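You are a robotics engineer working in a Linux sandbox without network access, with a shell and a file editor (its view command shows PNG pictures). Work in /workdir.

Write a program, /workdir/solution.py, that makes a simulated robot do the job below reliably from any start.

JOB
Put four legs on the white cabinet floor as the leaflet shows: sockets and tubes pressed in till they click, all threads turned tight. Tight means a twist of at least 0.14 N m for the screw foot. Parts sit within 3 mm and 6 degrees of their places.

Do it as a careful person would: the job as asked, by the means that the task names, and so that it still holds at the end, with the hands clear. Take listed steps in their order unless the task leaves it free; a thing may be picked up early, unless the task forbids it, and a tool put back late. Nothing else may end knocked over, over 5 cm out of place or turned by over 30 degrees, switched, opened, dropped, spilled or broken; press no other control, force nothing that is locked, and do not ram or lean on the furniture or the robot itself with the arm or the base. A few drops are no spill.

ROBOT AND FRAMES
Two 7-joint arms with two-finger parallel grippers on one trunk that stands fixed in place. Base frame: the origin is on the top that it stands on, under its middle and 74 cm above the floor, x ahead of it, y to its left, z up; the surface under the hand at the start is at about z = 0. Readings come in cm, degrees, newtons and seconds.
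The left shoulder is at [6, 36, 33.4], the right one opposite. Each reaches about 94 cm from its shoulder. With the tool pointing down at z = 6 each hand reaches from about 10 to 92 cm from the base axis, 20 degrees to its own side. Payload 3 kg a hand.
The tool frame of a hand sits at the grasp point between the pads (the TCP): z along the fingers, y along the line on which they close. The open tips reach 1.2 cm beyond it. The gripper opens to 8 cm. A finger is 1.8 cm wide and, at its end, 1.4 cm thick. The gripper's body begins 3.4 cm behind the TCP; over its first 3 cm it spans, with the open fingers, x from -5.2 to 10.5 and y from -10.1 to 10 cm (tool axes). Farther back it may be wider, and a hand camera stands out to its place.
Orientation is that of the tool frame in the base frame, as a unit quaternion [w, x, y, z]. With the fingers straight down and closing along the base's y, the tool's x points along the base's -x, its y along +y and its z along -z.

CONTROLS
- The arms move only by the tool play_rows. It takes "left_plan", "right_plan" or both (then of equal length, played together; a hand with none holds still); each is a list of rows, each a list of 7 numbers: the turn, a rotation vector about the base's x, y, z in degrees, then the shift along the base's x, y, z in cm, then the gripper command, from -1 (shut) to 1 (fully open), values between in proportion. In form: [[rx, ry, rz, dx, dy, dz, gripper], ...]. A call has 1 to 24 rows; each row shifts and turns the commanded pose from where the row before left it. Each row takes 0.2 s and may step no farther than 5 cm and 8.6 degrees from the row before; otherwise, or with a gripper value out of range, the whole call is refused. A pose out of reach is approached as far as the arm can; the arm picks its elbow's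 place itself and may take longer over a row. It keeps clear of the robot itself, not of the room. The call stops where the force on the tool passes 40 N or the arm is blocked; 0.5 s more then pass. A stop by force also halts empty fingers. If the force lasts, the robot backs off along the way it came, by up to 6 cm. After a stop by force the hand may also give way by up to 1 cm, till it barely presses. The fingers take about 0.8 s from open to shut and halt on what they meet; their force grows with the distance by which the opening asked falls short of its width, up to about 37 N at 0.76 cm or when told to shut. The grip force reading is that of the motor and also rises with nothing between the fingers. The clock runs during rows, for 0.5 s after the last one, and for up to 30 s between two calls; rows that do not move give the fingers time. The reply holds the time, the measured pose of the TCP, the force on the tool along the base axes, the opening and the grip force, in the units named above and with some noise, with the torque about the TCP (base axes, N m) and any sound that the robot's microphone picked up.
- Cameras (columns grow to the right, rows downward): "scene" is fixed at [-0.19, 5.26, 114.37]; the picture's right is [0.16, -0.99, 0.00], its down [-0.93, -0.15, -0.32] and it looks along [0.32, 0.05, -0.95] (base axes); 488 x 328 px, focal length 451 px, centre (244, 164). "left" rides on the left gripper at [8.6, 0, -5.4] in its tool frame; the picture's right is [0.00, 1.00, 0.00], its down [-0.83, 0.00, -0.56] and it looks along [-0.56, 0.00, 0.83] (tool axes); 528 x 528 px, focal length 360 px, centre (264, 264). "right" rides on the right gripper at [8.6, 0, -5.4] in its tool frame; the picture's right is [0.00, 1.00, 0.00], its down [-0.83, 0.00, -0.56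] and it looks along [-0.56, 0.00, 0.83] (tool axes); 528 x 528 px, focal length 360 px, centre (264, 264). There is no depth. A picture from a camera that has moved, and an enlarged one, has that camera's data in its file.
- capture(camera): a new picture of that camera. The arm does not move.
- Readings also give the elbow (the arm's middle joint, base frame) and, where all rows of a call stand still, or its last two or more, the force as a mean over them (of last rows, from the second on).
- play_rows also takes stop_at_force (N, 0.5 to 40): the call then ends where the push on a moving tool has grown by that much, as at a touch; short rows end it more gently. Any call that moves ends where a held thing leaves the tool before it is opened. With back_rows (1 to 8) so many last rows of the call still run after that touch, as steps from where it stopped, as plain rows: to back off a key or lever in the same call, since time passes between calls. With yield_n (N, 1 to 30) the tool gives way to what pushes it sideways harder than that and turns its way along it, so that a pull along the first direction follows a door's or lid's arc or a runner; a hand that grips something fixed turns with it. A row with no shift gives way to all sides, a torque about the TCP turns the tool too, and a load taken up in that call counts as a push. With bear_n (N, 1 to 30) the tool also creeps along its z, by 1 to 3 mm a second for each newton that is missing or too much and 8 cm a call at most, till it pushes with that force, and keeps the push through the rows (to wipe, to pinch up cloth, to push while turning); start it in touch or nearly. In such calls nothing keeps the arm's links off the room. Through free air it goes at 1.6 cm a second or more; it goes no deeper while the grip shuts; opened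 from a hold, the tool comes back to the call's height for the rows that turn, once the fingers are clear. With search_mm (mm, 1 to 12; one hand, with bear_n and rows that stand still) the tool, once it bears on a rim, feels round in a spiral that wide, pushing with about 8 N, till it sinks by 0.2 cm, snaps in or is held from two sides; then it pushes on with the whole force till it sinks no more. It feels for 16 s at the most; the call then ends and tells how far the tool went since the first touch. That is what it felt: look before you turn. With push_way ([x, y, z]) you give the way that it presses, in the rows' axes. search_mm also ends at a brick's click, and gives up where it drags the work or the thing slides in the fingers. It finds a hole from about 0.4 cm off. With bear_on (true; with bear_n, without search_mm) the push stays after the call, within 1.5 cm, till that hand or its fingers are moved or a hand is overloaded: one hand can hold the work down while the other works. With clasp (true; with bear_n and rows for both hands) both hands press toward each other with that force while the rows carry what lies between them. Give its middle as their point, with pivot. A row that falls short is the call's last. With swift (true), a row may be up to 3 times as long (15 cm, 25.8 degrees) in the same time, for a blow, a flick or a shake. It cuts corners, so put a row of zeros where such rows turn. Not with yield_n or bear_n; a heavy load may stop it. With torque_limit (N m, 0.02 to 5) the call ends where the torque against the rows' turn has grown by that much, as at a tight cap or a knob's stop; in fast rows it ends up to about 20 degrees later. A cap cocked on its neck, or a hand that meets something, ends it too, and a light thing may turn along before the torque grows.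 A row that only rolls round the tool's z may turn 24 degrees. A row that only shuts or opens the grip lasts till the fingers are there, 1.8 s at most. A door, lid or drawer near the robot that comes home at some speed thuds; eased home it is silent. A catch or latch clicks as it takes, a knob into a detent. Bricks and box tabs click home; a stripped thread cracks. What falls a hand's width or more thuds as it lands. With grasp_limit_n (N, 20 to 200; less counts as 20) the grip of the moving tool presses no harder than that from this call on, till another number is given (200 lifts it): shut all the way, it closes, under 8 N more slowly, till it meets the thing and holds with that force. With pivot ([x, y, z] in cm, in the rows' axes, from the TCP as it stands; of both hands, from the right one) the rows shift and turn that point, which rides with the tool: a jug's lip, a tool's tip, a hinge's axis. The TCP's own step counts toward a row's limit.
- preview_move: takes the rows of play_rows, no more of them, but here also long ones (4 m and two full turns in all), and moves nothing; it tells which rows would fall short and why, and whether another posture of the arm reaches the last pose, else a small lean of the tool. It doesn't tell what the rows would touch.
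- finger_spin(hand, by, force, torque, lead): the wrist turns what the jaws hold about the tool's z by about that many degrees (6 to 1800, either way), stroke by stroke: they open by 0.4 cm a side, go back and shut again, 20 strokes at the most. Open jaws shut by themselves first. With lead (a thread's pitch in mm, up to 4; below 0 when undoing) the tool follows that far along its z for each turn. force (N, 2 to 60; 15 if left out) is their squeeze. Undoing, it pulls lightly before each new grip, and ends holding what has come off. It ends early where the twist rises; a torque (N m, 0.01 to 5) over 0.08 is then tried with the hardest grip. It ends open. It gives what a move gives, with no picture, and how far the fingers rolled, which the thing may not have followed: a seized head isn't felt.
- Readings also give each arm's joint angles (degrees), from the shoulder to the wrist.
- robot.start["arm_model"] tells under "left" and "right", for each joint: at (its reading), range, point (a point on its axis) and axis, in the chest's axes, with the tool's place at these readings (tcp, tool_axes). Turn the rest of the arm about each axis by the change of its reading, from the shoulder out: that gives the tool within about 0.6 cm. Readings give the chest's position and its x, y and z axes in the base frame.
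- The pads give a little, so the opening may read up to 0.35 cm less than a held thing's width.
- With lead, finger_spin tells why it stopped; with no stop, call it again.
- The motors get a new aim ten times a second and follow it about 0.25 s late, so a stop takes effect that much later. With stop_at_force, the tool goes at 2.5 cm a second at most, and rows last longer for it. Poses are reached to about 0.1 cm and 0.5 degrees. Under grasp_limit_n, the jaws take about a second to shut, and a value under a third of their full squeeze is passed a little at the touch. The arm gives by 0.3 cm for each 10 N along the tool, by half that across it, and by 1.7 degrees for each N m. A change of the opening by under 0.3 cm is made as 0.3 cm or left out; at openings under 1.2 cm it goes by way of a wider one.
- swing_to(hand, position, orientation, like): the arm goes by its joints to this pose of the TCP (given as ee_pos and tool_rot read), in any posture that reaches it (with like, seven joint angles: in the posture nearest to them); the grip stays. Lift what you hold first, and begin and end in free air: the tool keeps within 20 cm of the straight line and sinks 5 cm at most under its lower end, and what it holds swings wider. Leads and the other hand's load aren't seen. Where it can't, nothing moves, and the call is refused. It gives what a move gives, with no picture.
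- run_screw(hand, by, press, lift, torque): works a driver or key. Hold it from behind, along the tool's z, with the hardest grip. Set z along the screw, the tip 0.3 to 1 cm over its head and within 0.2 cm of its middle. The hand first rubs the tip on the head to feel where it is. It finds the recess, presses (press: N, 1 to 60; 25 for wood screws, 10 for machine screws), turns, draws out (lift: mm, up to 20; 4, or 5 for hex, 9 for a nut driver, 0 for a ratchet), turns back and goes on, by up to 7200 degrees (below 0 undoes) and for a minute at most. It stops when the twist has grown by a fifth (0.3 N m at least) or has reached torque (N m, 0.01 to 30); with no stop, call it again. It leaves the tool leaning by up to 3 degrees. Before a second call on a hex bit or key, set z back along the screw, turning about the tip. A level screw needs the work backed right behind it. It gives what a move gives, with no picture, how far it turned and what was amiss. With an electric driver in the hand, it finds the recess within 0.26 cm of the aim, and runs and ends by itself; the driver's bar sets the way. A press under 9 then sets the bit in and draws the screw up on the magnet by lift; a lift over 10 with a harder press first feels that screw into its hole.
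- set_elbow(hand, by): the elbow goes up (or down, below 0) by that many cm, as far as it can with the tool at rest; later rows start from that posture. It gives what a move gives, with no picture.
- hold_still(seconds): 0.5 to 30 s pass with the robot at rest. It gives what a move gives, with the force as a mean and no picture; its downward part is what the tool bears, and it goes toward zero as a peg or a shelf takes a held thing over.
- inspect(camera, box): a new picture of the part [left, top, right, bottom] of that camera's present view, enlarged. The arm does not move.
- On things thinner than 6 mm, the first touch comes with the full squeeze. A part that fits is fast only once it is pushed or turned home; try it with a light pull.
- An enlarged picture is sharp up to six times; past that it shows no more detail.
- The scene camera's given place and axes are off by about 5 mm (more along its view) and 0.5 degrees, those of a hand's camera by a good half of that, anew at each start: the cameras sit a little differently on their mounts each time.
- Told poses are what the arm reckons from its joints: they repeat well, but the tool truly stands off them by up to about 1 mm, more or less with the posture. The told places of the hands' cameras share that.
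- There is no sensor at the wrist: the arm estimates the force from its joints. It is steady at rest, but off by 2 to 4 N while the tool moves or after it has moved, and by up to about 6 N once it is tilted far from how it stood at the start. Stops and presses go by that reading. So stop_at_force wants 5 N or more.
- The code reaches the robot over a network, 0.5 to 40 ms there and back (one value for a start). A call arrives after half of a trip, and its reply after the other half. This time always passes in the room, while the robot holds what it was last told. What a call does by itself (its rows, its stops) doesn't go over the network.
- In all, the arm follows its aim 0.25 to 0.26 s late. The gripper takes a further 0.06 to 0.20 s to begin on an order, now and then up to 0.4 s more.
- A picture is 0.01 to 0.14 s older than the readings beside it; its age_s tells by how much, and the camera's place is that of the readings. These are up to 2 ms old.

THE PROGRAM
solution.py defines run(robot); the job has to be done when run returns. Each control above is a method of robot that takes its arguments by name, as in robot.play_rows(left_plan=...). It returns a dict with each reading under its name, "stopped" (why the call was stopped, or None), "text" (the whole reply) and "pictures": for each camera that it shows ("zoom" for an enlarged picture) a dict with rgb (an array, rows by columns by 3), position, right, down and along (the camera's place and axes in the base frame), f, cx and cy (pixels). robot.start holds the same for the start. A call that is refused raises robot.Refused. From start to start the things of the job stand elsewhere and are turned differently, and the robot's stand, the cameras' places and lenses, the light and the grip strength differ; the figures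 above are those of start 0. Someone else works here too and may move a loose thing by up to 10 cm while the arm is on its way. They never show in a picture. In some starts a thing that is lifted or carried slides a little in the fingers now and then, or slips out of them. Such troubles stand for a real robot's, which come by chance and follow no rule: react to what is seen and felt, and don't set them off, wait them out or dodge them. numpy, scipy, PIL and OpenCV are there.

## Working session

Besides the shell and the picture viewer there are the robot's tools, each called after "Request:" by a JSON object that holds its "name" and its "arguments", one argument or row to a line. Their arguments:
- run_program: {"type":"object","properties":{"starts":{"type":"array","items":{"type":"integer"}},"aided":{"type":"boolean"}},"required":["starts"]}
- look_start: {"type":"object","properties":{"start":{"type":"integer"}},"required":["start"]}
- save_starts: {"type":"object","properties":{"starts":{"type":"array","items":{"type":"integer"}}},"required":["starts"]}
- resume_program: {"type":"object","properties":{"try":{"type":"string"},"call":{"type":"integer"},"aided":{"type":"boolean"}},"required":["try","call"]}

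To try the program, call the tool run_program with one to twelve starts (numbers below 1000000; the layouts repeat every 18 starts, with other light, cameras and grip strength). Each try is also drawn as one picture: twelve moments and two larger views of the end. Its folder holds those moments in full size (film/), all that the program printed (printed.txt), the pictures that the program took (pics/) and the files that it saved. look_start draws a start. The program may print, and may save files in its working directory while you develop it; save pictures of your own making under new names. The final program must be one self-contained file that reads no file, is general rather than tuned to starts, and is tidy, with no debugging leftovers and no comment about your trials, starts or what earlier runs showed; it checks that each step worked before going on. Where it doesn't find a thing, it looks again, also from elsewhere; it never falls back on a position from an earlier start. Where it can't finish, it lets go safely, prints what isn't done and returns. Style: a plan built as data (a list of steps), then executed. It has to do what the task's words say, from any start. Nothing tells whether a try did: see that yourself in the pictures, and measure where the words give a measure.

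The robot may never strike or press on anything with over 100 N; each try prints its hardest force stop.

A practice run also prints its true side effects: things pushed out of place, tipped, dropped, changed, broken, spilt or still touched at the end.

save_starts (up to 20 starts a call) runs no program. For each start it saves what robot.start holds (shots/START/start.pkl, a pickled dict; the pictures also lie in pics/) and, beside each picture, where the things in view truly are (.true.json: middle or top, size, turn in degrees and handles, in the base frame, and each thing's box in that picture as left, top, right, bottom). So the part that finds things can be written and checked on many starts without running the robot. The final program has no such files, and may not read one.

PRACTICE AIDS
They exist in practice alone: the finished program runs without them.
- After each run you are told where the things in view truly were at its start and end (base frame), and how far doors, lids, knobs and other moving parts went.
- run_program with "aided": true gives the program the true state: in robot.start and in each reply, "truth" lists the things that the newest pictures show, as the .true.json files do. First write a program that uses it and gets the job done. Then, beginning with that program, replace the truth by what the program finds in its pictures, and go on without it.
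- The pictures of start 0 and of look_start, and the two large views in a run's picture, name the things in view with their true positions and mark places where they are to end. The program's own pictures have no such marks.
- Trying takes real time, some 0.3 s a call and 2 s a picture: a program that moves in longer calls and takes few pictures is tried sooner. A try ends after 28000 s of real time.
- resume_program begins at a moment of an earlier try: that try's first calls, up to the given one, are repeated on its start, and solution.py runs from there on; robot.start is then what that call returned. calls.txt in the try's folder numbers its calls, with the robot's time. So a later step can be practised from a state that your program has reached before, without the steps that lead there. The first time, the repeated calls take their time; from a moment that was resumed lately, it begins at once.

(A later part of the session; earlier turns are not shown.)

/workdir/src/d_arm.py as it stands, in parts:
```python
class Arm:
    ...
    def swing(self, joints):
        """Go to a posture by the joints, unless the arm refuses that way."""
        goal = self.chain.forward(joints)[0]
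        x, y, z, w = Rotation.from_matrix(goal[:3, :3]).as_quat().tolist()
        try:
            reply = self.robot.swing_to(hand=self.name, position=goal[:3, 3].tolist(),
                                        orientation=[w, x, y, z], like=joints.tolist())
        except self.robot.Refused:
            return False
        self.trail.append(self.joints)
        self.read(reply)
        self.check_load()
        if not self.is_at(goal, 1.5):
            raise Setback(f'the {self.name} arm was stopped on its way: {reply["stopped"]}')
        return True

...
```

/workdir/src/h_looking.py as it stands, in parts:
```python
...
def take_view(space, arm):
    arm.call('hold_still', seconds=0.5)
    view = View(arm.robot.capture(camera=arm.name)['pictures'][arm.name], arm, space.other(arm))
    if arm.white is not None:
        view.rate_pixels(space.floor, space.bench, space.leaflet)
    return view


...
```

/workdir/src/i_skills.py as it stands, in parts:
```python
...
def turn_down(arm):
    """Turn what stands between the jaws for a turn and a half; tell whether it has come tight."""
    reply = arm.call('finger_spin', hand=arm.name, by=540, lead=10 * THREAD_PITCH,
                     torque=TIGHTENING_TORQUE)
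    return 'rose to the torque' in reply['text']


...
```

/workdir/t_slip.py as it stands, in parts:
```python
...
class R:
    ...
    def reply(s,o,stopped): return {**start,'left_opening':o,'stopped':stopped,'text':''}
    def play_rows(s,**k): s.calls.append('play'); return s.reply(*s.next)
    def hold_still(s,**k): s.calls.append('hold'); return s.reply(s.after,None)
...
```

Request:
{"name": "run_program", "arguments": {
  "starts": [290,291,292,293,294,295,296,297,298,299,408,409]
}}

```text
start 290: the program ran to its end; ended at 3599 s after 2175 calls; force stops 1, the hardest at 42 N; side effects: none; picture: runs/069_start290/film.png
truly, at the start (base frame, cm): leg socket middle [23.0, 26.5, 3.8], turned -90.0 degrees; leg socket middle [25.6, 44.5, 3.6], turned -88.0 degrees; leg socket middle [24.9, -44.0, 2.0], turned -74.0 degrees; leg socket middle [26.3, -30.7, 3.8], turned 33.0 degrees; leg tube middle [34.9, 30.7, 3.2], turned -144.0 degrees; leg tube middle [16.7, 49.4, 1.7], turned 49.0 degrees; leg tube middle [2.1, -22.6, 1.7], turned -162.0 degrees; leg tube middle [37.8, -30.7, 3.2], turned 157.0 degrees; screw foot middle [41.7, 26.5, 3.8], turned -90.0 degrees; screw foot middle [46.0, 34.0, 3.8], turned -25.0 degrees; screw foot middle [41.7, -22.5, 3.8], turned -90.0 degrees; screw foot middle [49.4, -40.1, 1.9], turned 55.0 degrees; leg leaflet middle [60.7, 0.2, 13.3], turned -92.0 degrees; cabinet floor middle [28.7, 2.0, 2.4], turned -90.0 degrees; leg kit board middle [30.5, 2.0, 1.8], turned -90.0 degrees
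truly, at the end (base frame, cm): leg socket middle [36.1, -9.5, 4.3], turned -90.0 degrees; leg socket middle [21.1, -9.5, 4.3], turned -90.0 degrees; leg socket middle [21.2, 13.5, 4.3], turned -90.0 degrees; leg socket middle [36.2, 13.5, 4.3], turned 90.0 degrees; leg tube middle [36.1, -9.5, 8.3], turned 111.0 degrees; leg tube middle [21.2, 13.5, 8.3], turned 134.0 degrees; leg tube middle [36.2, 13.5, 8.3], turned -75.0 degrees; screw foot middle [21.1, -9.5, 11.7], turned -157.0 degrees; screw foot middle [36.2, 13.5, 11.7], turned -39.0 degrees; screw foot middle [36.1, -9.5, 11.7], turned -89.0 degrees; screw foot middle [21.2, 13.5, 11.7], turned 169.0 degrees
Setback in "screw in the far left foot": the foot slipped out of the fingers.
Setback in "screw in the near left foot": the right arm was stopped on its way: stopped (right hand): the arm was blocked (forearm on something outside); the commanded pose is now the measured one.
Setback in "screw in the near right foot": no foot was found.
Setback in "screw in the near right foot": no foot was found.
Setback in "screw in the near right foot": no foot was found.
Setback in "screw in the near right foot": the foot was not recognised from close by.
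Setback in "screw in the near right foot": the foot was not recognised from close by.
Setback in "screw in the near right foot": no foot was found.
Setback in "screw in the near right foot": no foot was found.
Setback in "screw in the near right foot": no foot was found.
All four legs are fitted and tight.

start 291: the program ran to its end; ended at 1380 s after 650 calls; force stops 0; side effects: none; picture: runs/069_start291/film.png
truly, at the start (base frame, cm): leg socket middle [28.0, 36.5, 3.8], turned -90.0 degrees; leg socket middle [28.0, 47.0, 3.8], turned -90.0 degrees; leg socket middle [17.0, -16.6, 2.0], turned -179.0 degrees; leg socket middle [32.6, -20.8, 3.8], turned -128.0 degrees; leg tube middle [47.0, 40.4, 3.2], turned -85.0 degrees; leg tube middle [44.0, 53.3, 3.2], turned 171.0 degrees; leg tube middle [38.0, -12.5, 5.6], turned -90.0 degrees; leg tube middle [44.8, -29.8, 3.2], turned 75.0 degrees; screw foot middle [42.0, 33.6, 3.8], turned -141.0 degrees; screw foot middle [51.6, 52.8, 3.8], turned -140.0 degrees; screw foot middle [30.3, -9.4, 3.8], turned 161.0 degrees; screw foot middle [42.5, -22.8, 3.8], turned -86.0 degrees; leg leaflet middle [65.6, 9.7, 13.3], turned -93.0 degrees; cabinet floor middle [33.7, 12.0, 2.4], turned -90.0 degrees; leg kit board middle [35.5, 12.0, 1.8], turned -90.0 degrees
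truly, at the end (base frame, cm): leg socket middle [26.2, 23.5, 4.3], turned -90.0 degrees; leg socket middle [26.2, 0.5, 4.3], turned -90.0 degrees; leg socket middle [41.2, 23.5, 4.3], turned 90.0 degrees; leg socket middle [41.2, 0.5, 4.3], turned -90.0 degrees; leg tube middle [26.2, 0.5, 8.3], turned -27.0 degrees; leg tube middle [41.2, 23.5, 8.3], turned 45.0 degrees; leg tube middle [41.2, 0.5, 8.3], turned -90.0 degrees; leg tube middle [26.2, 23.5, 8.3], turned 14.0 degrees; screw foot middle [26.2, 23.5, 11.7], turned -111.0 degrees; screw foot middle [26.2, 0.5, 11.7], turned 131.0 degrees; screw foot middle [41.2, 23.5, 11.7], turned -139.0 degrees; screw foot middle [41.2, 0.5, 11.7], turned -101.0 degrees
All four legs are fitted and tight.

start 292: the program ran to its end; ended at 1675 s after 848 calls; force stops 0; side effects: none; picture: runs/069_start292/film.png
truly, at the start (base frame, cm): leg socket middle [28.0, 36.5, 3.8], turned -90.0 degrees; leg socket middle [29.6, 55.9, 2.8], turned -114.0 degrees; leg socket middle [17.6, -14.0, 2.8], turned 144.0 degrees; leg socket middle [23.6, -29.2, 3.5], turned 103.0 degrees; leg tube middle [49.1, 40.2, 3.2], turned -124.0 degrees; leg tube middle [38.9, 53.1, 3.2], turned -117.0 degrees; leg tube middle [33.9, -10.2, 5.6], turned 151.0 degrees; leg tube middle [38.0, -23.0, 5.6], turned -90.0 degrees; screw foot middle [46.1, 33.2, 3.8], turned -99.0 degrees; screw foot middle [49.4, 53.6, 3.8], turned -40.0 degrees; screw foot middle [41.6, -16.2, 3.8], turned 140.0 degrees; screw foot middle [49.7, -20.6, 3.8], turned 88.0 degrees; leg leaflet middle [65.7, 10.1, 13.3], turned -89.0 degrees; cabinet floor middle [33.7, 12.0, 2.4], turned -90.0 degrees; leg kit board middle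 [35.5, 12.0, 1.8], turned -90.0 degrees
truly, at the end (base frame, cm): leg socket middle [41.2, 0.5, 4.3], turned -90.0 degrees; leg socket middle [41.3, 23.5, 4.3], turned -90.0 degrees; leg socket middle [26.3, 23.5, 4.3], turned 90.0 degrees; leg socket middle [26.2, 0.5, 4.3], turned 90.0 degrees; leg tube middle [26.2, 0.5, 8.3], turned -15.0 degrees; leg tube middle [26.3, 23.5, 8.3], turned -32.0 degrees; leg tube middle [41.2, 0.5, 8.3], turned -180.0 degrees; leg tube middle [41.3, 23.5, 8.3], turned -120.0 degrees; screw foot middle [26.3, 23.5, 11.7], turned 143.0 degrees; screw foot middle [26.2, 0.5, 11.7], turned 64.0 degrees; screw foot middle [41.3, 23.5, 11.7], turned 141.0 degrees; screw foot middle [41.2, 0.5, 11.7], turned 120.0 degrees
Setback in "press in the near right tube": the tube slipped out of the fingers.
Setback in "screw in the near left foot": the foot slipped out of the fingers.
All four legs are fitted and tight.

start 293: the program ran to its end; ended at 1827 s after 918 calls; force stops 1, the hardest at 40 N; side effects: none; picture: runs/069_start293/film.png
truly, at the start (base frame, cm): leg socket middle [28.0, 26.5, 3.8], turned -90.0 degrees; leg socket middle [29.8, 44.9, 2.8], turned 6.0 degrees; leg socket middle [18.4, -27.6, 2.8], turned -112.0 degrees; leg socket middle [28.6, -40.3, 2.8], turned 39.0 degrees; leg tube middle [38.4, 33.0, 3.2], turned 87.0 degrees; leg tube middle [22.6, 43.2, 3.2], turned 30.0 degrees; leg tube middle [38.0, -22.5, 5.6], turned -90.0 degrees; leg tube middle [38.0, -33.0, 5.6], turned -90.0 degrees; screw foot middle [42.8, 25.6, 3.8], turned -162.0 degrees; screw foot middle [44.5, 42.9, 3.8], turned -77.0 degrees; screw foot middle [46.7, -22.5, 3.8], turned -90.0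 degrees; screw foot middle [49.6, -40.4, 3.8], turned -13.0 degrees; leg leaflet middle [65.5, 2.2, 13.3], turned -93.0 degrees; cabinet floor middle [33.7, 2.0, 2.4], turned -90.0 degrees; leg kit board middle [35.5, 2.0, 1.8], turned -90.0 degrees
truly, at the end (base frame, cm): leg socket middle [41.2, -9.5, 4.3], turned -90.0 degrees; leg socket middle [41.2, 13.5, 4.3], turned -90.0 degrees; leg socket middle [26.2, -9.5, 4.3], turned 90.0 degrees; leg socket middle [26.2, 13.5, 4.3], turned 90.0 degrees; leg tube middle [26.2, 13.5, 8.3], turned -28.0 degrees; leg tube middle [26.2, -9.5, 8.3], turned 89.0 degrees; leg tube middle [41.2, -9.5, 8.3], turned -90.0 degrees; leg tube middle [41.2, 13.5, 8.3], turned 15.0 degrees; screw foot middle [26.2, 13.5, 11.7], turned -145.0 degrees; screw foot middle [26.2, -9.5, 11.7], turned -122.0 degrees; screw foot middle [41.2, 13.5, 11.7], turned -75.0 degrees; screw foot middle [41.2, -9.5, 11.7], turned -12.0 degrees
Setback in "press in the near right socket": the socket slipped out of the fingers.
Setback in "press in the far right tube": a tube no longer lies where it was seen.
Setback in "press in the far left tube": the foot was not recognised from close by.
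All four legs are fitted and tight.

start 294: the program ran to its end; ended at 1773 s after 901 calls; force stops 3, the hardest at 44 N; side effects: none; picture: runs/069_start294/film.png
truly, at the start (base frame, cm): leg socket middle [28.0, 31.5, 3.8], turned -90.0 degrees; leg socket middle [28.0, 42.0, 3.8], turned -90.0 degrees; leg socket middle [27.4, -37.1, 2.8], turned 36.0 degrees; leg socket middle [27.6, -23.3, 3.5], turned 115.0 degrees; leg tube middle [38.0, 31.5, 5.6], turned -90.0 degrees; leg tube middle [25.2, 48.8, 3.2], turned 95.0 degrees; leg tube middle [38.0, -17.5, 5.6], turned -90.0 degrees; leg tube middle [43.8, -34.0, 3.2], turned -116.0 degrees; screw foot middle [46.7, 31.5, 3.8], turned -90.0 degrees; screw foot middle [40.1, 58.4, 2.3], turned -56.0 degrees; screw foot middle [43.7, -20.1, 3.8], turned 0.0 degrees; screw foot middle [50.8, -28.7, 3.8], turned 113.0 degrees; leg leaflet middle [65.5, 2.1, 13.3], turned -89.0 degrees; leg kit board middle [35.5, 7.0, 1.8], turned -90.0 degrees; cabinet floor middle [33.7, 7.0, 2.4], turned -90.0 degrees
truly, at the end (base frame, cm): leg socket middle [41.2, -4.6, 4.3], turned -90.0 degrees; leg socket middle [26.2, 18.5, 4.3], turned -90.0 degrees; leg socket middle [26.2, -4.5, 4.3], turned -90.0 degrees; leg socket middle [41.2, 18.4, 4.3], turned 90.0 degrees; leg tube middle [41.2, 18.4, 8.3], turned -105.0 degrees; leg tube middle [26.2, -4.5, 8.3], turned -91.0 degrees; leg tube middle [41.2, -4.6, 8.3], turned -75.0 degrees; leg tube middle [26.2, 18.5, 8.3], turned -103.0 degrees; screw foot middle [26.2, 18.5, 11.7], turned -28.0 degrees; screw foot middle [26.2, -4.5, 11.7], turned -73.0 degrees; screw foot middle [41.2, 18.4, 11.7], turned -44.0 degrees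; screw foot middle [41.2, -4.6, 11.7], turned -172.0 degrees
Setback in "press in the far left socket": the socket slipped out of the fingers.
Setback in "press in the near left tube": the tube slipped out of the fingers.
All four legs are fitted and tight.

start 295: the program ran to its end; ended at 1584 s after 762 calls; force stops 1, the hardest at 40 N; side effects: none; picture: runs/069_start295/film.png
truly, at the start (base frame, cm): leg socket middle [28.0, 16.5, 3.8], turned -90.0 degrees; leg socket middle [33.4, 34.4, 3.6], turned -105.0 degrees; leg socket middle [19.4, -41.3, 3.6], turned 170.0 degrees; leg socket middle [24.6, -50.6, 3.6], turned 87.0 degrees; leg tube middle [48.7, 22.9, 3.2], turned -89.0 degrees; leg tube middle [38.0, 27.0, 5.6], turned -90.0 degrees; leg tube middle [26.3, -27.7, 3.2], turned -97.0 degrees; leg tube middle [38.0, -43.0, 5.6], turned -90.0 degrees; screw foot middle [45.3, 13.4, 3.8], turned 11.0 degrees; screw foot middle [49.5, 31.6, 3.8], turned 8.0 degrees; screw foot middle [49.9, -32.9, 3.8], turned -112.0 degrees; screw foot middle [42.4, -50.7, 3.8], turned 14.0 degrees; leg leaflet middle [64.6, -10.1, 13.3], turned -92.0 degrees; cabinet floor middle [33.7, -8.0, 2.4], turned -90.0 degrees; leg kit board middle [35.5, -8.0, 1.8], turned -90.0 degrees
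truly, at the end (base frame, cm): leg socket middle [41.2, -19.5, 4.3], turned -90.0 degrees; leg socket middle [41.2, 3.5, 4.3], turned -90.0 degrees; leg socket middle [26.2, -19.5, 4.3], turned -90.0 degrees; leg socket middle [26.2, 3.5, 4.3], turned 90.0 degrees; leg tube middle [26.2, 3.5, 8.3], turned -60.0 degrees; leg tube middle [41.2, -19.5, 8.3], turned 165.0 degrees; leg tube middle [26.2, -19.5, 8.3], turned 45.0 degrees; leg tube middle [41.2, 3.5, 8.3], turned -75.0 degrees; screw foot middle [41.2, -19.5, 11.7], turned -4.0 degrees; screw foot middle [26.2, 3.5, 11.7], turned -82.0 degrees; screw foot middle [41.2, 3.5, 11.7], turned -124.0 degrees; screw foot middle [26.2, -19.5, 11.7], turned 94.0 degrees
All four legs are fitted and tight.

start 296: the program ran to its end; ended at 1523 s after 731 calls; force stops 1, the hardest at 44 N; side effects: none; picture: runs/069_start296/film.png
truly, at the start (base frame, cm): leg socket middle [28.0, 26.5, 3.8], turned -90.0 degrees; leg socket middle [36.0, 47.2, 2.0], turned 95.0 degrees; leg socket middle [18.6, -23.0, 2.8], turned 66.0 degrees; leg socket middle [27.4, -40.0, 2.9], turned -179.0 degrees; leg tube middle [40.6, 30.9, 3.2], turned -81.0 degrees; leg tube middle [46.4, 44.6, 3.2], turned 105.0 degrees; leg tube middle [41.7, -18.9, 3.2], turned -166.0 degrees; leg tube middle [42.9, -37.7, 3.2], turned 9.0 degrees; screw foot middle [47.2, 29.8, 3.8], turned -19.0 degrees; screw foot middle [46.7, 37.0, 3.8], turned -90.0 degrees; screw foot middle [49.9, -29.6, 3.8], turned 95.0 degrees; screw foot middle [51.6, -39.8, 3.8], turned 57.0 degrees; leg leaflet middle [63.2, 4.9, 13.3], turned -90.0 degrees; cabinet floor middle [33.7, 2.0, 2.4], turned -90.0 degrees; leg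 kit board middle [35.5, 2.0, 1.8], turned -90.0 degrees
truly, at the end (base frame, cm): leg socket middle [41.2, -9.5, 4.3], turned -90.0 degrees; leg socket middle [41.2, 13.5, 4.3], turned 90.0 degrees; leg socket middle [26.2, 13.5, 4.3], turned -90.0 degrees; leg socket middle [26.2, -9.5, 4.3], turned 90.0 degrees; leg tube middle [26.2, 13.5, 8.3], turned 150.0 degrees; leg tube middle [41.2, 13.5, 8.3], turned 72.0 degrees; leg tube middle [26.2, -9.5, 8.3], turned 135.0 degrees; leg tube middle [41.2, -9.5, 8.3], turned -90.0 degrees; screw foot middle [26.2, -9.5, 11.7], turned -63.0 degrees; screw foot middle [26.2, 13.5, 11.7], turned 67.0 degrees; screw foot middle [41.2, -9.5, 11.7], turned 157.0 degrees; screw foot middle [41.2, 13.5, 11.7], turned 117.0 degrees
Setback in "screw in the near left foot": the fingers did not close on the foot as planned.
All four legs are fitted and tight.

start 297: the program ran to its end; ended at 1484 s after 684 calls; force stops 1, the hardest at 42 N; side effects: none; picture: runs/069_start297/film.png
truly, at the start (base frame, cm): leg socket middle [28.0, 26.5, 3.8], turned -90.0 degrees; leg socket middle [28.0, 37.0, 3.8], turned -90.0 degrees; leg socket middle [26.1, -43.0, 2.0], turned -95.0 degrees; leg socket middle [20.3, -27.0, 2.9], turned 75.0 degrees; leg tube middle [42.3, 33.3, 3.2], turned -13.0 degrees; leg tube middle [34.6, 43.9, 3.2], turned -57.0 degrees; leg tube middle [42.7, -26.6, 3.2], turned -7.0 degrees; leg tube middle [52.7, -47.2, 1.7], turned 147.0 degrees; screw foot middle [46.7, 26.5, 3.8], turned -90.0 degrees; screw foot middle [51.1, 37.0, 3.8], turned 22.0 degrees; screw foot middle [46.7, -22.5, 3.8], turned -90.0 degrees; screw foot middle [54.0, -52.6, 2.3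], turned 173.0 degrees; leg leaflet middle [63.3, 6.8, 13.3], turned -90.0 degrees
truly, at the end (base frame, cm): leg socket middle [41.2, -9.5, 4.3], turned -90.0 degrees; leg socket middle [41.2, 13.5, 4.3], turned -90.0 degrees; leg socket middle [26.2, 13.5, 4.3], turned -90.0 degrees; leg socket middle [26.2, -9.5, 4.3], turned 90.0 degrees; leg tube middle [26.2, -9.5, 8.3], turned -75.0 degrees; leg tube middle [41.2, -9.5, 8.3], turned 90.0 degrees; leg tube middle [26.2, 13.5, 8.3], turned -123.0 degrees; leg tube middle [41.2, 13.5, 8.3], turned -70.0 degrees; screw foot middle [26.2, 13.5, 11.7], turned -119.0 degrees; screw foot middle [41.2, -9.5, 11.7], turned -21.0 degrees; screw foot middle [41.2, 13.5, 11.7], turned -63.0 degrees; screw foot middle [26.2, -9.5, 11.7], turned 124.0 degrees
All four legs are fitted and tight.

start 298: the program ran to its end; ended at 1731 s after 865 calls; force stops 1, the hardest at 43 N; side effects: none; picture: runs/069_start298/film.png
truly, at the start (base frame, cm): leg socket middle [28.0, 26.5, 3.8], turned -90.0 degrees; leg socket middle [28.0, 37.0, 3.8], turned -90.0 degrees; leg socket middle [26.2, -43.1, 2.0], turned 89.0 degrees; leg socket middle [19.0, -33.1, 2.8], turned -130.0 degrees; leg tube middle [38.0, 26.5, 5.6], turned -90.0 degrees; leg tube middle [26.5, 44.3, 3.2], turned 127.0 degrees; leg tube middle [44.4, -27.1, 3.2], turned -122.0 degrees; leg tube middle [48.5, -40.3, 3.2], turned 80.0 degrees; screw foot middle [46.8, 31.8, 3.8], turned 126.0 degrees; screw foot middle [46.9, 40.9, 3.8], turned -148.0 degrees; screw foot middle [46.4, -19.2, 3.8], turned -1.0 degrees; screw foot middle [39.5, -39.5, 3.8], turned 165.0 degrees; leg leaflet middle [63.7, -0.4, 13.3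], turned -90.0 degrees
truly, at the end (base frame, cm): leg socket middle [41.2, -9.5, 4.3], turned -90.0 degrees; leg socket middle [41.2, 13.5, 4.3], turned -90.0 degrees; leg socket middle [26.2, 13.5, 4.3], turned 90.0 degrees; leg socket middle [26.2, -9.5, 4.3], turned -90.0 degrees; leg tube middle [41.2, -9.5, 8.3], turned -120.0 degrees; leg tube middle [26.2, 13.5, 8.3], turned -179.0 degrees; leg tube middle [26.2, -9.5, 8.3], turned 46.0 degrees; leg tube middle [41.2, 13.5, 8.3], turned -73.0 degrees; screw foot middle [41.2, 13.5, 11.7], turned 81.0 degrees; screw foot middle [26.2, -9.5, 11.7], turned 20.0 degrees; screw foot middle [41.2, -9.5, 11.7], turned 14.0 degrees; screw foot middle [26.2, 13.5, 11.7], turned -76.0 degrees
Setback in "press in the near left tube": the tube slipped out of the fingers.
Setback in "screw in the near right foot": the fingers did not close on the foot as planned.
All four legs are fitted and tight.

start 299: the program ran to its end; ended at 1799 s after 888 calls; force stops 1, the hardest at 44 N; side effects: none; picture: runs/069_start299/film.png
truly, at the start (base frame, cm): leg socket middle [28.0, 26.5, 3.8], turned -90.0 degrees; leg socket middle [28.0, 37.0, 3.8], turned -90.0 degrees; leg socket middle [36.0, -41.7, 2.8], turned 42.0 degrees; leg socket middle [24.3, -35.5, 3.8], turned -143.0 degrees; leg tube middle [38.0, 26.5, 5.6], turned -90.0 degrees; leg tube middle [27.2, 45.3, 3.2], turned -170.0 degrees; leg tube middle [19.6, -20.2, 3.2], turned 116.0 degrees; screw foot middle [47.8, 32.9, 3.8], turned -146.0 degrees; screw foot middle [47.3, 54.7, 2.3], turned 173.0 degrees; screw foot middle [49.9, -26.9, 3.8], turned 22.0 degrees; screw foot middle [42.1, -30.8, 3.8], turned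 93.0 degrees; leg leaflet middle [65.1, 2.4, 13.3], turned -89.0 degrees; cabinet floor middle [33.7, 2.0, 2.4], turned -90.0 degrees; leg kit board middle [35.5, 2.0, 1.8], turned -90.0 degrees
truly, at the end (base frame, cm): leg socket middle [41.2, -9.5, 4.3], turned -90.0 degrees; leg socket middle [26.2, 13.5, 4.3], turned -90.0 degrees; leg socket middle [41.2, 13.5, 4.3], turned 90.0 degrees; leg socket middle [26.2, -9.5, 4.3], turned 90.0 degrees; leg tube middle [41.2, -9.5, 8.3], turned -59.0 degrees; leg tube middle [26.2, 13.5, 8.3], turned 2.0 degrees; leg tube middle [26.2, -9.5, 8.3], turned 75.0 degrees; leg tube middle [41.2, 13.5, 8.3], turned 100.0 degrees; screw foot middle [41.2, 13.5, 11.7], turned -138.0 degrees; screw foot middle [26.2, -9.5, 11.7], turned 132.0 degrees; screw foot middle [41.2, -9.5, 11.7], turned 21.0 degrees; screw foot middle [26.2, 13.5, 11.7], turned 125.0 degrees
Setback in "press in the near left tube": the tube did not go into its place.
Setback in "screw in the far right foot": the foot slipped out of the fingers.
All four legs are fitted and tight.

start 408: the program ran to its end; ended at 1880 s after 941 calls; force stops 0; side effects: none; picture: runs/069_start408/film.png
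truly, at the start (base frame, cm): leg socket middle [28.0, 36.5, 3.8], turned -90.0 degrees; leg socket middle [28.0, 47.0, 3.8], turned -90.0 degrees; leg socket middle [28.0, -12.5, 3.8], turned -90.0 degrees; leg socket middle [14.4, -19.8, 2.4], turned 152.0 degrees; leg tube middle [38.5, 40.6, 3.2], turned -89.0 degrees; leg tube middle [38.0, 53.9, 3.2], turned -95.0 degrees; leg tube middle [40.0, -8.5, 3.2], turned -94.0 degrees; leg tube middle [40.9, -29.4, 3.2], turned 75.0 degrees; screw foot middle [46.1, 39.6, 3.8], turned 151.0 degrees; screw foot middle [46.6, 54.1, 3.8], turned 179.0 degrees; screw foot middle [46.7, -17.9, 3.8], turned 111.0 degrees; screw foot middle [47.5, -29.3, 3.8], turned 120.0 degrees; leg leaflet middle [65.3, 13.8, 13.3], turned -91.0 degrees; cabinet floor middle [33.7, 12.0, 2.4], turned -90.0 degrees; leg kit board middle [35.5, 12.0, 1.8], turned -90.0 degrees
truly, at the end (base frame, cm): leg socket middle [41.2, 23.5, 4.3], turned -90.0 degrees; leg socket middle [26.2, 23.5, 4.3], turned -90.0 degrees; leg socket middle [41.2, 0.5, 4.3], turned -90.0 degrees; leg socket middle [26.2, 0.5, 4.3], turned -90.0 degrees; leg tube middle [26.2, 23.5, 8.3], turned -160.0 degrees; leg tube middle [41.2, 23.5, 8.3], turned -163.0 degrees; leg tube middle [26.2, 0.5, 8.3], turned 31.0 degrees; leg tube middle [41.2, 0.5, 8.3], turned -75.0 degrees; screw foot middle [26.2, 23.5, 11.7], turned 48.0 degrees; screw foot middle [26.2, 0.5, 11.7], turned 153.0 degrees; screw foot middle [41.2, 0.5, 11.7], turned 127.0 degrees; screw foot middle [41.2, 23.5, 11.7], turned 117.0 degrees
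Setback in "screw in the far left foot": a foot no longer lies where it was seen.
Setback in "screw in the far left foot": the foot slipped out of the fingers.
Setback in "screw in the near left foot": a foot no longer lies where it was seen.
All four legs are fitted and tight.

start 409: the program ran to its end; ended at 1449 s after 689 calls; force stops 0; side effects: none; picture: runs/069_start409/film.png
truly, at the start (base frame, cm): leg socket middle [28.0, 26.5, 3.8], turned -90.0 degrees; leg socket middle [28.0, 37.0, 3.8], turned -90.0 degrees; leg socket middle [20.7, -35.2, 3.5], turned -174.0 degrees; leg socket middle [36.4, -40.0, 2.8], turned -172.0 degrees; leg tube middle [42.3, 24.0, 3.2], turned -171.0 degrees; leg tube middle [46.5, 47.8, 2.4], turned -164.0 degrees; leg tube middle [38.0, -22.5, 5.6], turned -90.0 degrees; leg tube middle [38.0, -33.0, 5.6], turned -90.0 degrees; screw foot middle [39.5, 33.6, 3.8], turned -53.0 degrees; screw foot middle [30.7, 56.2, 2.3], turned 44.0 degrees; screw foot middle [46.7, -22.5, 3.8], turned -90.0 degrees; screw foot middle [49.8, -34.3, 3.8], turned 42.0 degrees; leg leaflet middle [64.7, -5.4, 13.3], turned -87.0 degrees; cabinet floor middle [33.7, 2.0, 2.4], turned -90.0 degrees; leg kit board middle [35.5, 2.0, 1.8], turned -90.0 degrees
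truly, at the end (base frame, cm): leg socket middle [41.2, -9.5, 4.3], turned -90.0 degrees; leg socket middle [41.2, 13.5, 4.3], turned -90.0 degrees; leg socket middle [26.2, -9.5, 4.3], turned 90.0 degrees; leg socket middle [26.2, 13.5, 4.3], turned -90.0 degrees; leg tube middle [26.2, -9.5, 8.3], turned -36.0 degrees; leg tube middle [26.2, 13.5, 8.3], turned 152.0 degrees; leg tube middle [41.2, -9.5, 8.3], turned -75.0 degrees; leg tube middle [41.2, 13.5, 8.3], turned -45.0 degrees; screw foot middle [26.2, 13.5, 11.7], turned -6.0 degrees; screw foot middle [26.2, -9.5, 11.7], turned -64.0 degrees; screw foot middle [41.2, -9.5, 11.7], turned -90.0 degrees; screw foot middle [41.2, 13.5, 11.7], turned 103.0 degrees
All four legs are fitted and tight.
```

View /workdir/runs/069_start290/film.png

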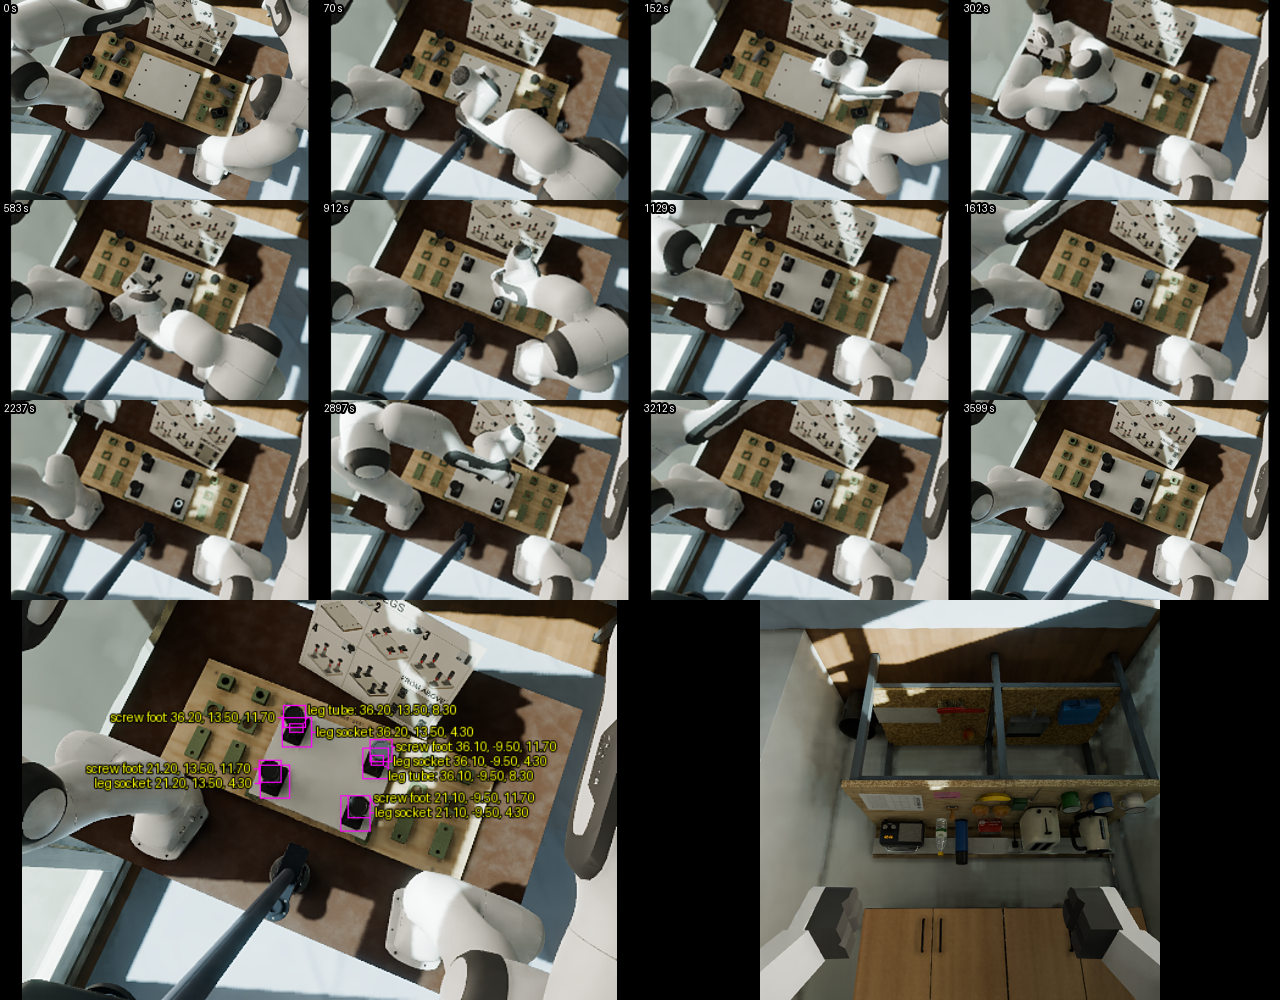

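```bash
cd /workdir && awk '{print $4}' runs/069_start290/calls.txt | sed 's/swing_to/S/;s/play_rows/p/;s/hold_still/h/;s/capture/C/;s/finger_spin/F/' | tr -d '\n' | fold -w 100 | cat -n
```

```text
     1	ppSShCShCShCShCShCShCShCShCShCShCSSShCShCShCShCShCShCShCShCShCShCShCSphCpppppShCphCppppppphCppSphCpp
     2	ppppSSSSShCShCSphCpppppSShCphCppppppppSSSSShCShCSSphCpppppSShCphCpppppppppSSShCShCSSphCppppppSShCphC
     3	ppppppppSSSShCShCSphCppppphCSShCphCpppppppppSSSShCShCSphCppppphCSSShCppppShCShCSphCppppphCSShCphCppp
     4	pppSShCShCSphCpppppSShCShCShCShCShCShCShCShCShCSSShCShCShCShCShCShCShCShCShCSSShCShCSShCSShCSShCShCS
     5	phCpppppphCSSShCphCpppppppppSShCSShCSSSphCppppphCSSSShCppppShCShCSphCpppppSShCphCppppppppShCSShCSphC
     6	ppppppShCphCpppppphCppSSSphCpppppFppSphCpppFppSphCpppppFpphCShCShCSphCpppppphSShCShCShCShCShCShCShCS
     7	hCShCSSShCShCShCShCShCShCShCShCShCShCShCSphCppppppSShCphCpppppphCppSphCpppppFppSphCpppppFppSphCppppp
     8	FpphCSShCShCSSShCShCShCShCShCShCShCShCShCSSShCShCShCShCShCShCShCShCShCSSShCShCSShCShCShCShCShCShCShC
     9	ShCShCSSShCShCShCShCShCShCShCShCShCSSShCShCSShCShCShCShCShCShCShCShCShCSSShCShCShCShCShCShCShCShCShC
    10	SSShCShCShCShCSphCppppppSShCphCppppppphCppSphCpppppFppSphCpppppFppSphCpppppFpphCShCShCShCShCShCShCSh
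    11	CShCShCSSShCShCShCShCShCShCShCShCShCShCShCShCShCShCShCShCShCShCSSShCShCShCShCShCShCShCShCShCShCShCSh
    12	CShCShCShCShCShCShCSSShCShCShCShCShCShCShCShCShCShCShCShCShCShCShCShCShCShCSSShCShCShCShCShCShCShCSh
    13	CShCShCShCShCShCShCShCShCShCShCSSShCShCShCShCShCShCShCShCShCShCShCShCShCShCShCShCShCShCSSShCShCShCSh
    14	CShCShCShCShCShCShCShCShCShCShCShCShCShCShCSSShCShCShCShCShCShCShCShCShCSSShCSSShCSShCShCShCShCShCSh
    15	CShCShCShCSSShCShCShCShCShCShCShCShCShCSSShCSSShCSShCShCShCShCShCShCShCShCShCSSShCShCShCShCShCShCShC
    16	ShCShCShCShCShCShCShCShCShCShCShCSSShCShCShCShCShCShCShCShCShCShCShCShCShCShCShCShCShCShCSSShCShCShC
    17	ShCShCShCShCShCShCShCShCShCShCShCShCShCShCShCSSShCShCShCShCShCShCShCShCShCShCShCShCShCShCShCShCShCSh
    18	CSSShCShCShCShCShCShCShCShCShCShCShCShCShCShCShCShCShCShCSSShCShCShCShCShCShCShCShCShCShCShCShCShCSh
    19	CShCShCShCShCSSShCShCShCShCShCShCShCShCShCShCShCShCShCShCShCShCShCShCSSShCShCShCShCShCShCShCShCShCSh
    20	CShCShCShCShCShCShCShCShCSSShCShCShCShCShCShCShCShCShCShCShCShCShCShCShCShCShCShCSSShCShCShCShCShCSh
    21	CShCShCShCShCShCShCShCShCShCShCShCShCSSShCShCShCShCShCShCShCShCShCShCShCSphCpppppSShCphCppppppphCppS
    22	SSSphCpppppFppSphCpppppFppSphCpppppFpphCShCSShCSSShCSShCShCShCSSSShCSShCSS
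```

```bash
cd /workdir && md5sum solution.py solution_069.py && wc -l solution.py src/*.py && ls runs | tail -20 && cat runs/069_start290/printed.txt | head -60
```

```text
0afff0445ed96b807d1d1c062dfc6751  solution.py
0afff0445ed96b807d1d1c062dfc6751  solution_069.py
  2300 solution.py
   190 src/a_geometry.py
   110 src/b_kit.py
   165 src/c_body.py
   390 src/d_arm.py
   255 src/e_sight.py
   284 src/f_parts.py
   256 src/g_grasps.py
   250 src/h_looking.py
   306 src/i_skills.py
    94 src/j_plan.py
  4600 total
068_start122
068_start164
068_start191
068_start236
068_start263
068_start281
068_start317
068_start335
069_start290
069_start291
069_start292
069_start293
069_start294
069_start295
069_start296
069_start297
069_start298
069_start299
069_start408
069_start409
Setback in "screw in the far left foot": the foot slipped out of the fingers.
Setback in "screw in the near left foot": the right arm was stopped on its way: stopped (right hand): the arm was blocked (forearm on something outside); the commanded pose is now the measured one.
Setback in "screw in the near right foot": no foot was found.
Setback in "screw in the near right foot": no foot was found.
Setback in "screw in the near right foot": no foot was found.
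Setback in "screw in the near right foot": the foot was not recognised from close by.
Setback in "screw in the near right foot": the foot was not recognised from close by.
Setback in "screw in the near right foot": no foot was found.
Setback in "screw in the near right foot": no foot was found.
Setback in "screw in the near right foot": no foot was found.
All four legs are fitted and tight.
```

```bash
cd /workdir && ls runs/069_start290 && ls runs/069_start290/pics | wc -l && sed -n 700,730p runs/069_start290/calls.txt
```

```text
calls.txt
film
film.png
pics
printed.txt
solution.py
1158
700 1287.4 s play_rows
701 1323.7 s finger_spin
702 1324.6 s play_rows
703 1327.9 s play_rows
704 1328.9 s hold_still
705 1328.9 s capture
706 1333.2 s swing_to
707 1335.8 s swing_to
708 1336.8 s hold_still
709 1336.8 s capture
710 1338.9 s swing_to
711 1339.9 s hold_still
712 1339.9 s capture
713 1342.1 s swing_to
714 1343.4 s swing_to
715 1344.8 s swing_to
716 1345.8 s hold_still
717 1345.8 s capture
718 1347.4 s swing_to
719 1348.5 s hold_still
720 1348.5 s capture
721 1350.0 s swing_to
722 1351.0 s hold_still
723 1351.0 s capture
724 1352.6 s swing_to
725 1353.6 s hold_still
726 1353.6 s capture
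727 1355.9 s swing_to
728 1356.9 s hold_still
729 1356.9 s capture
730 1358.6 s swing_to
```

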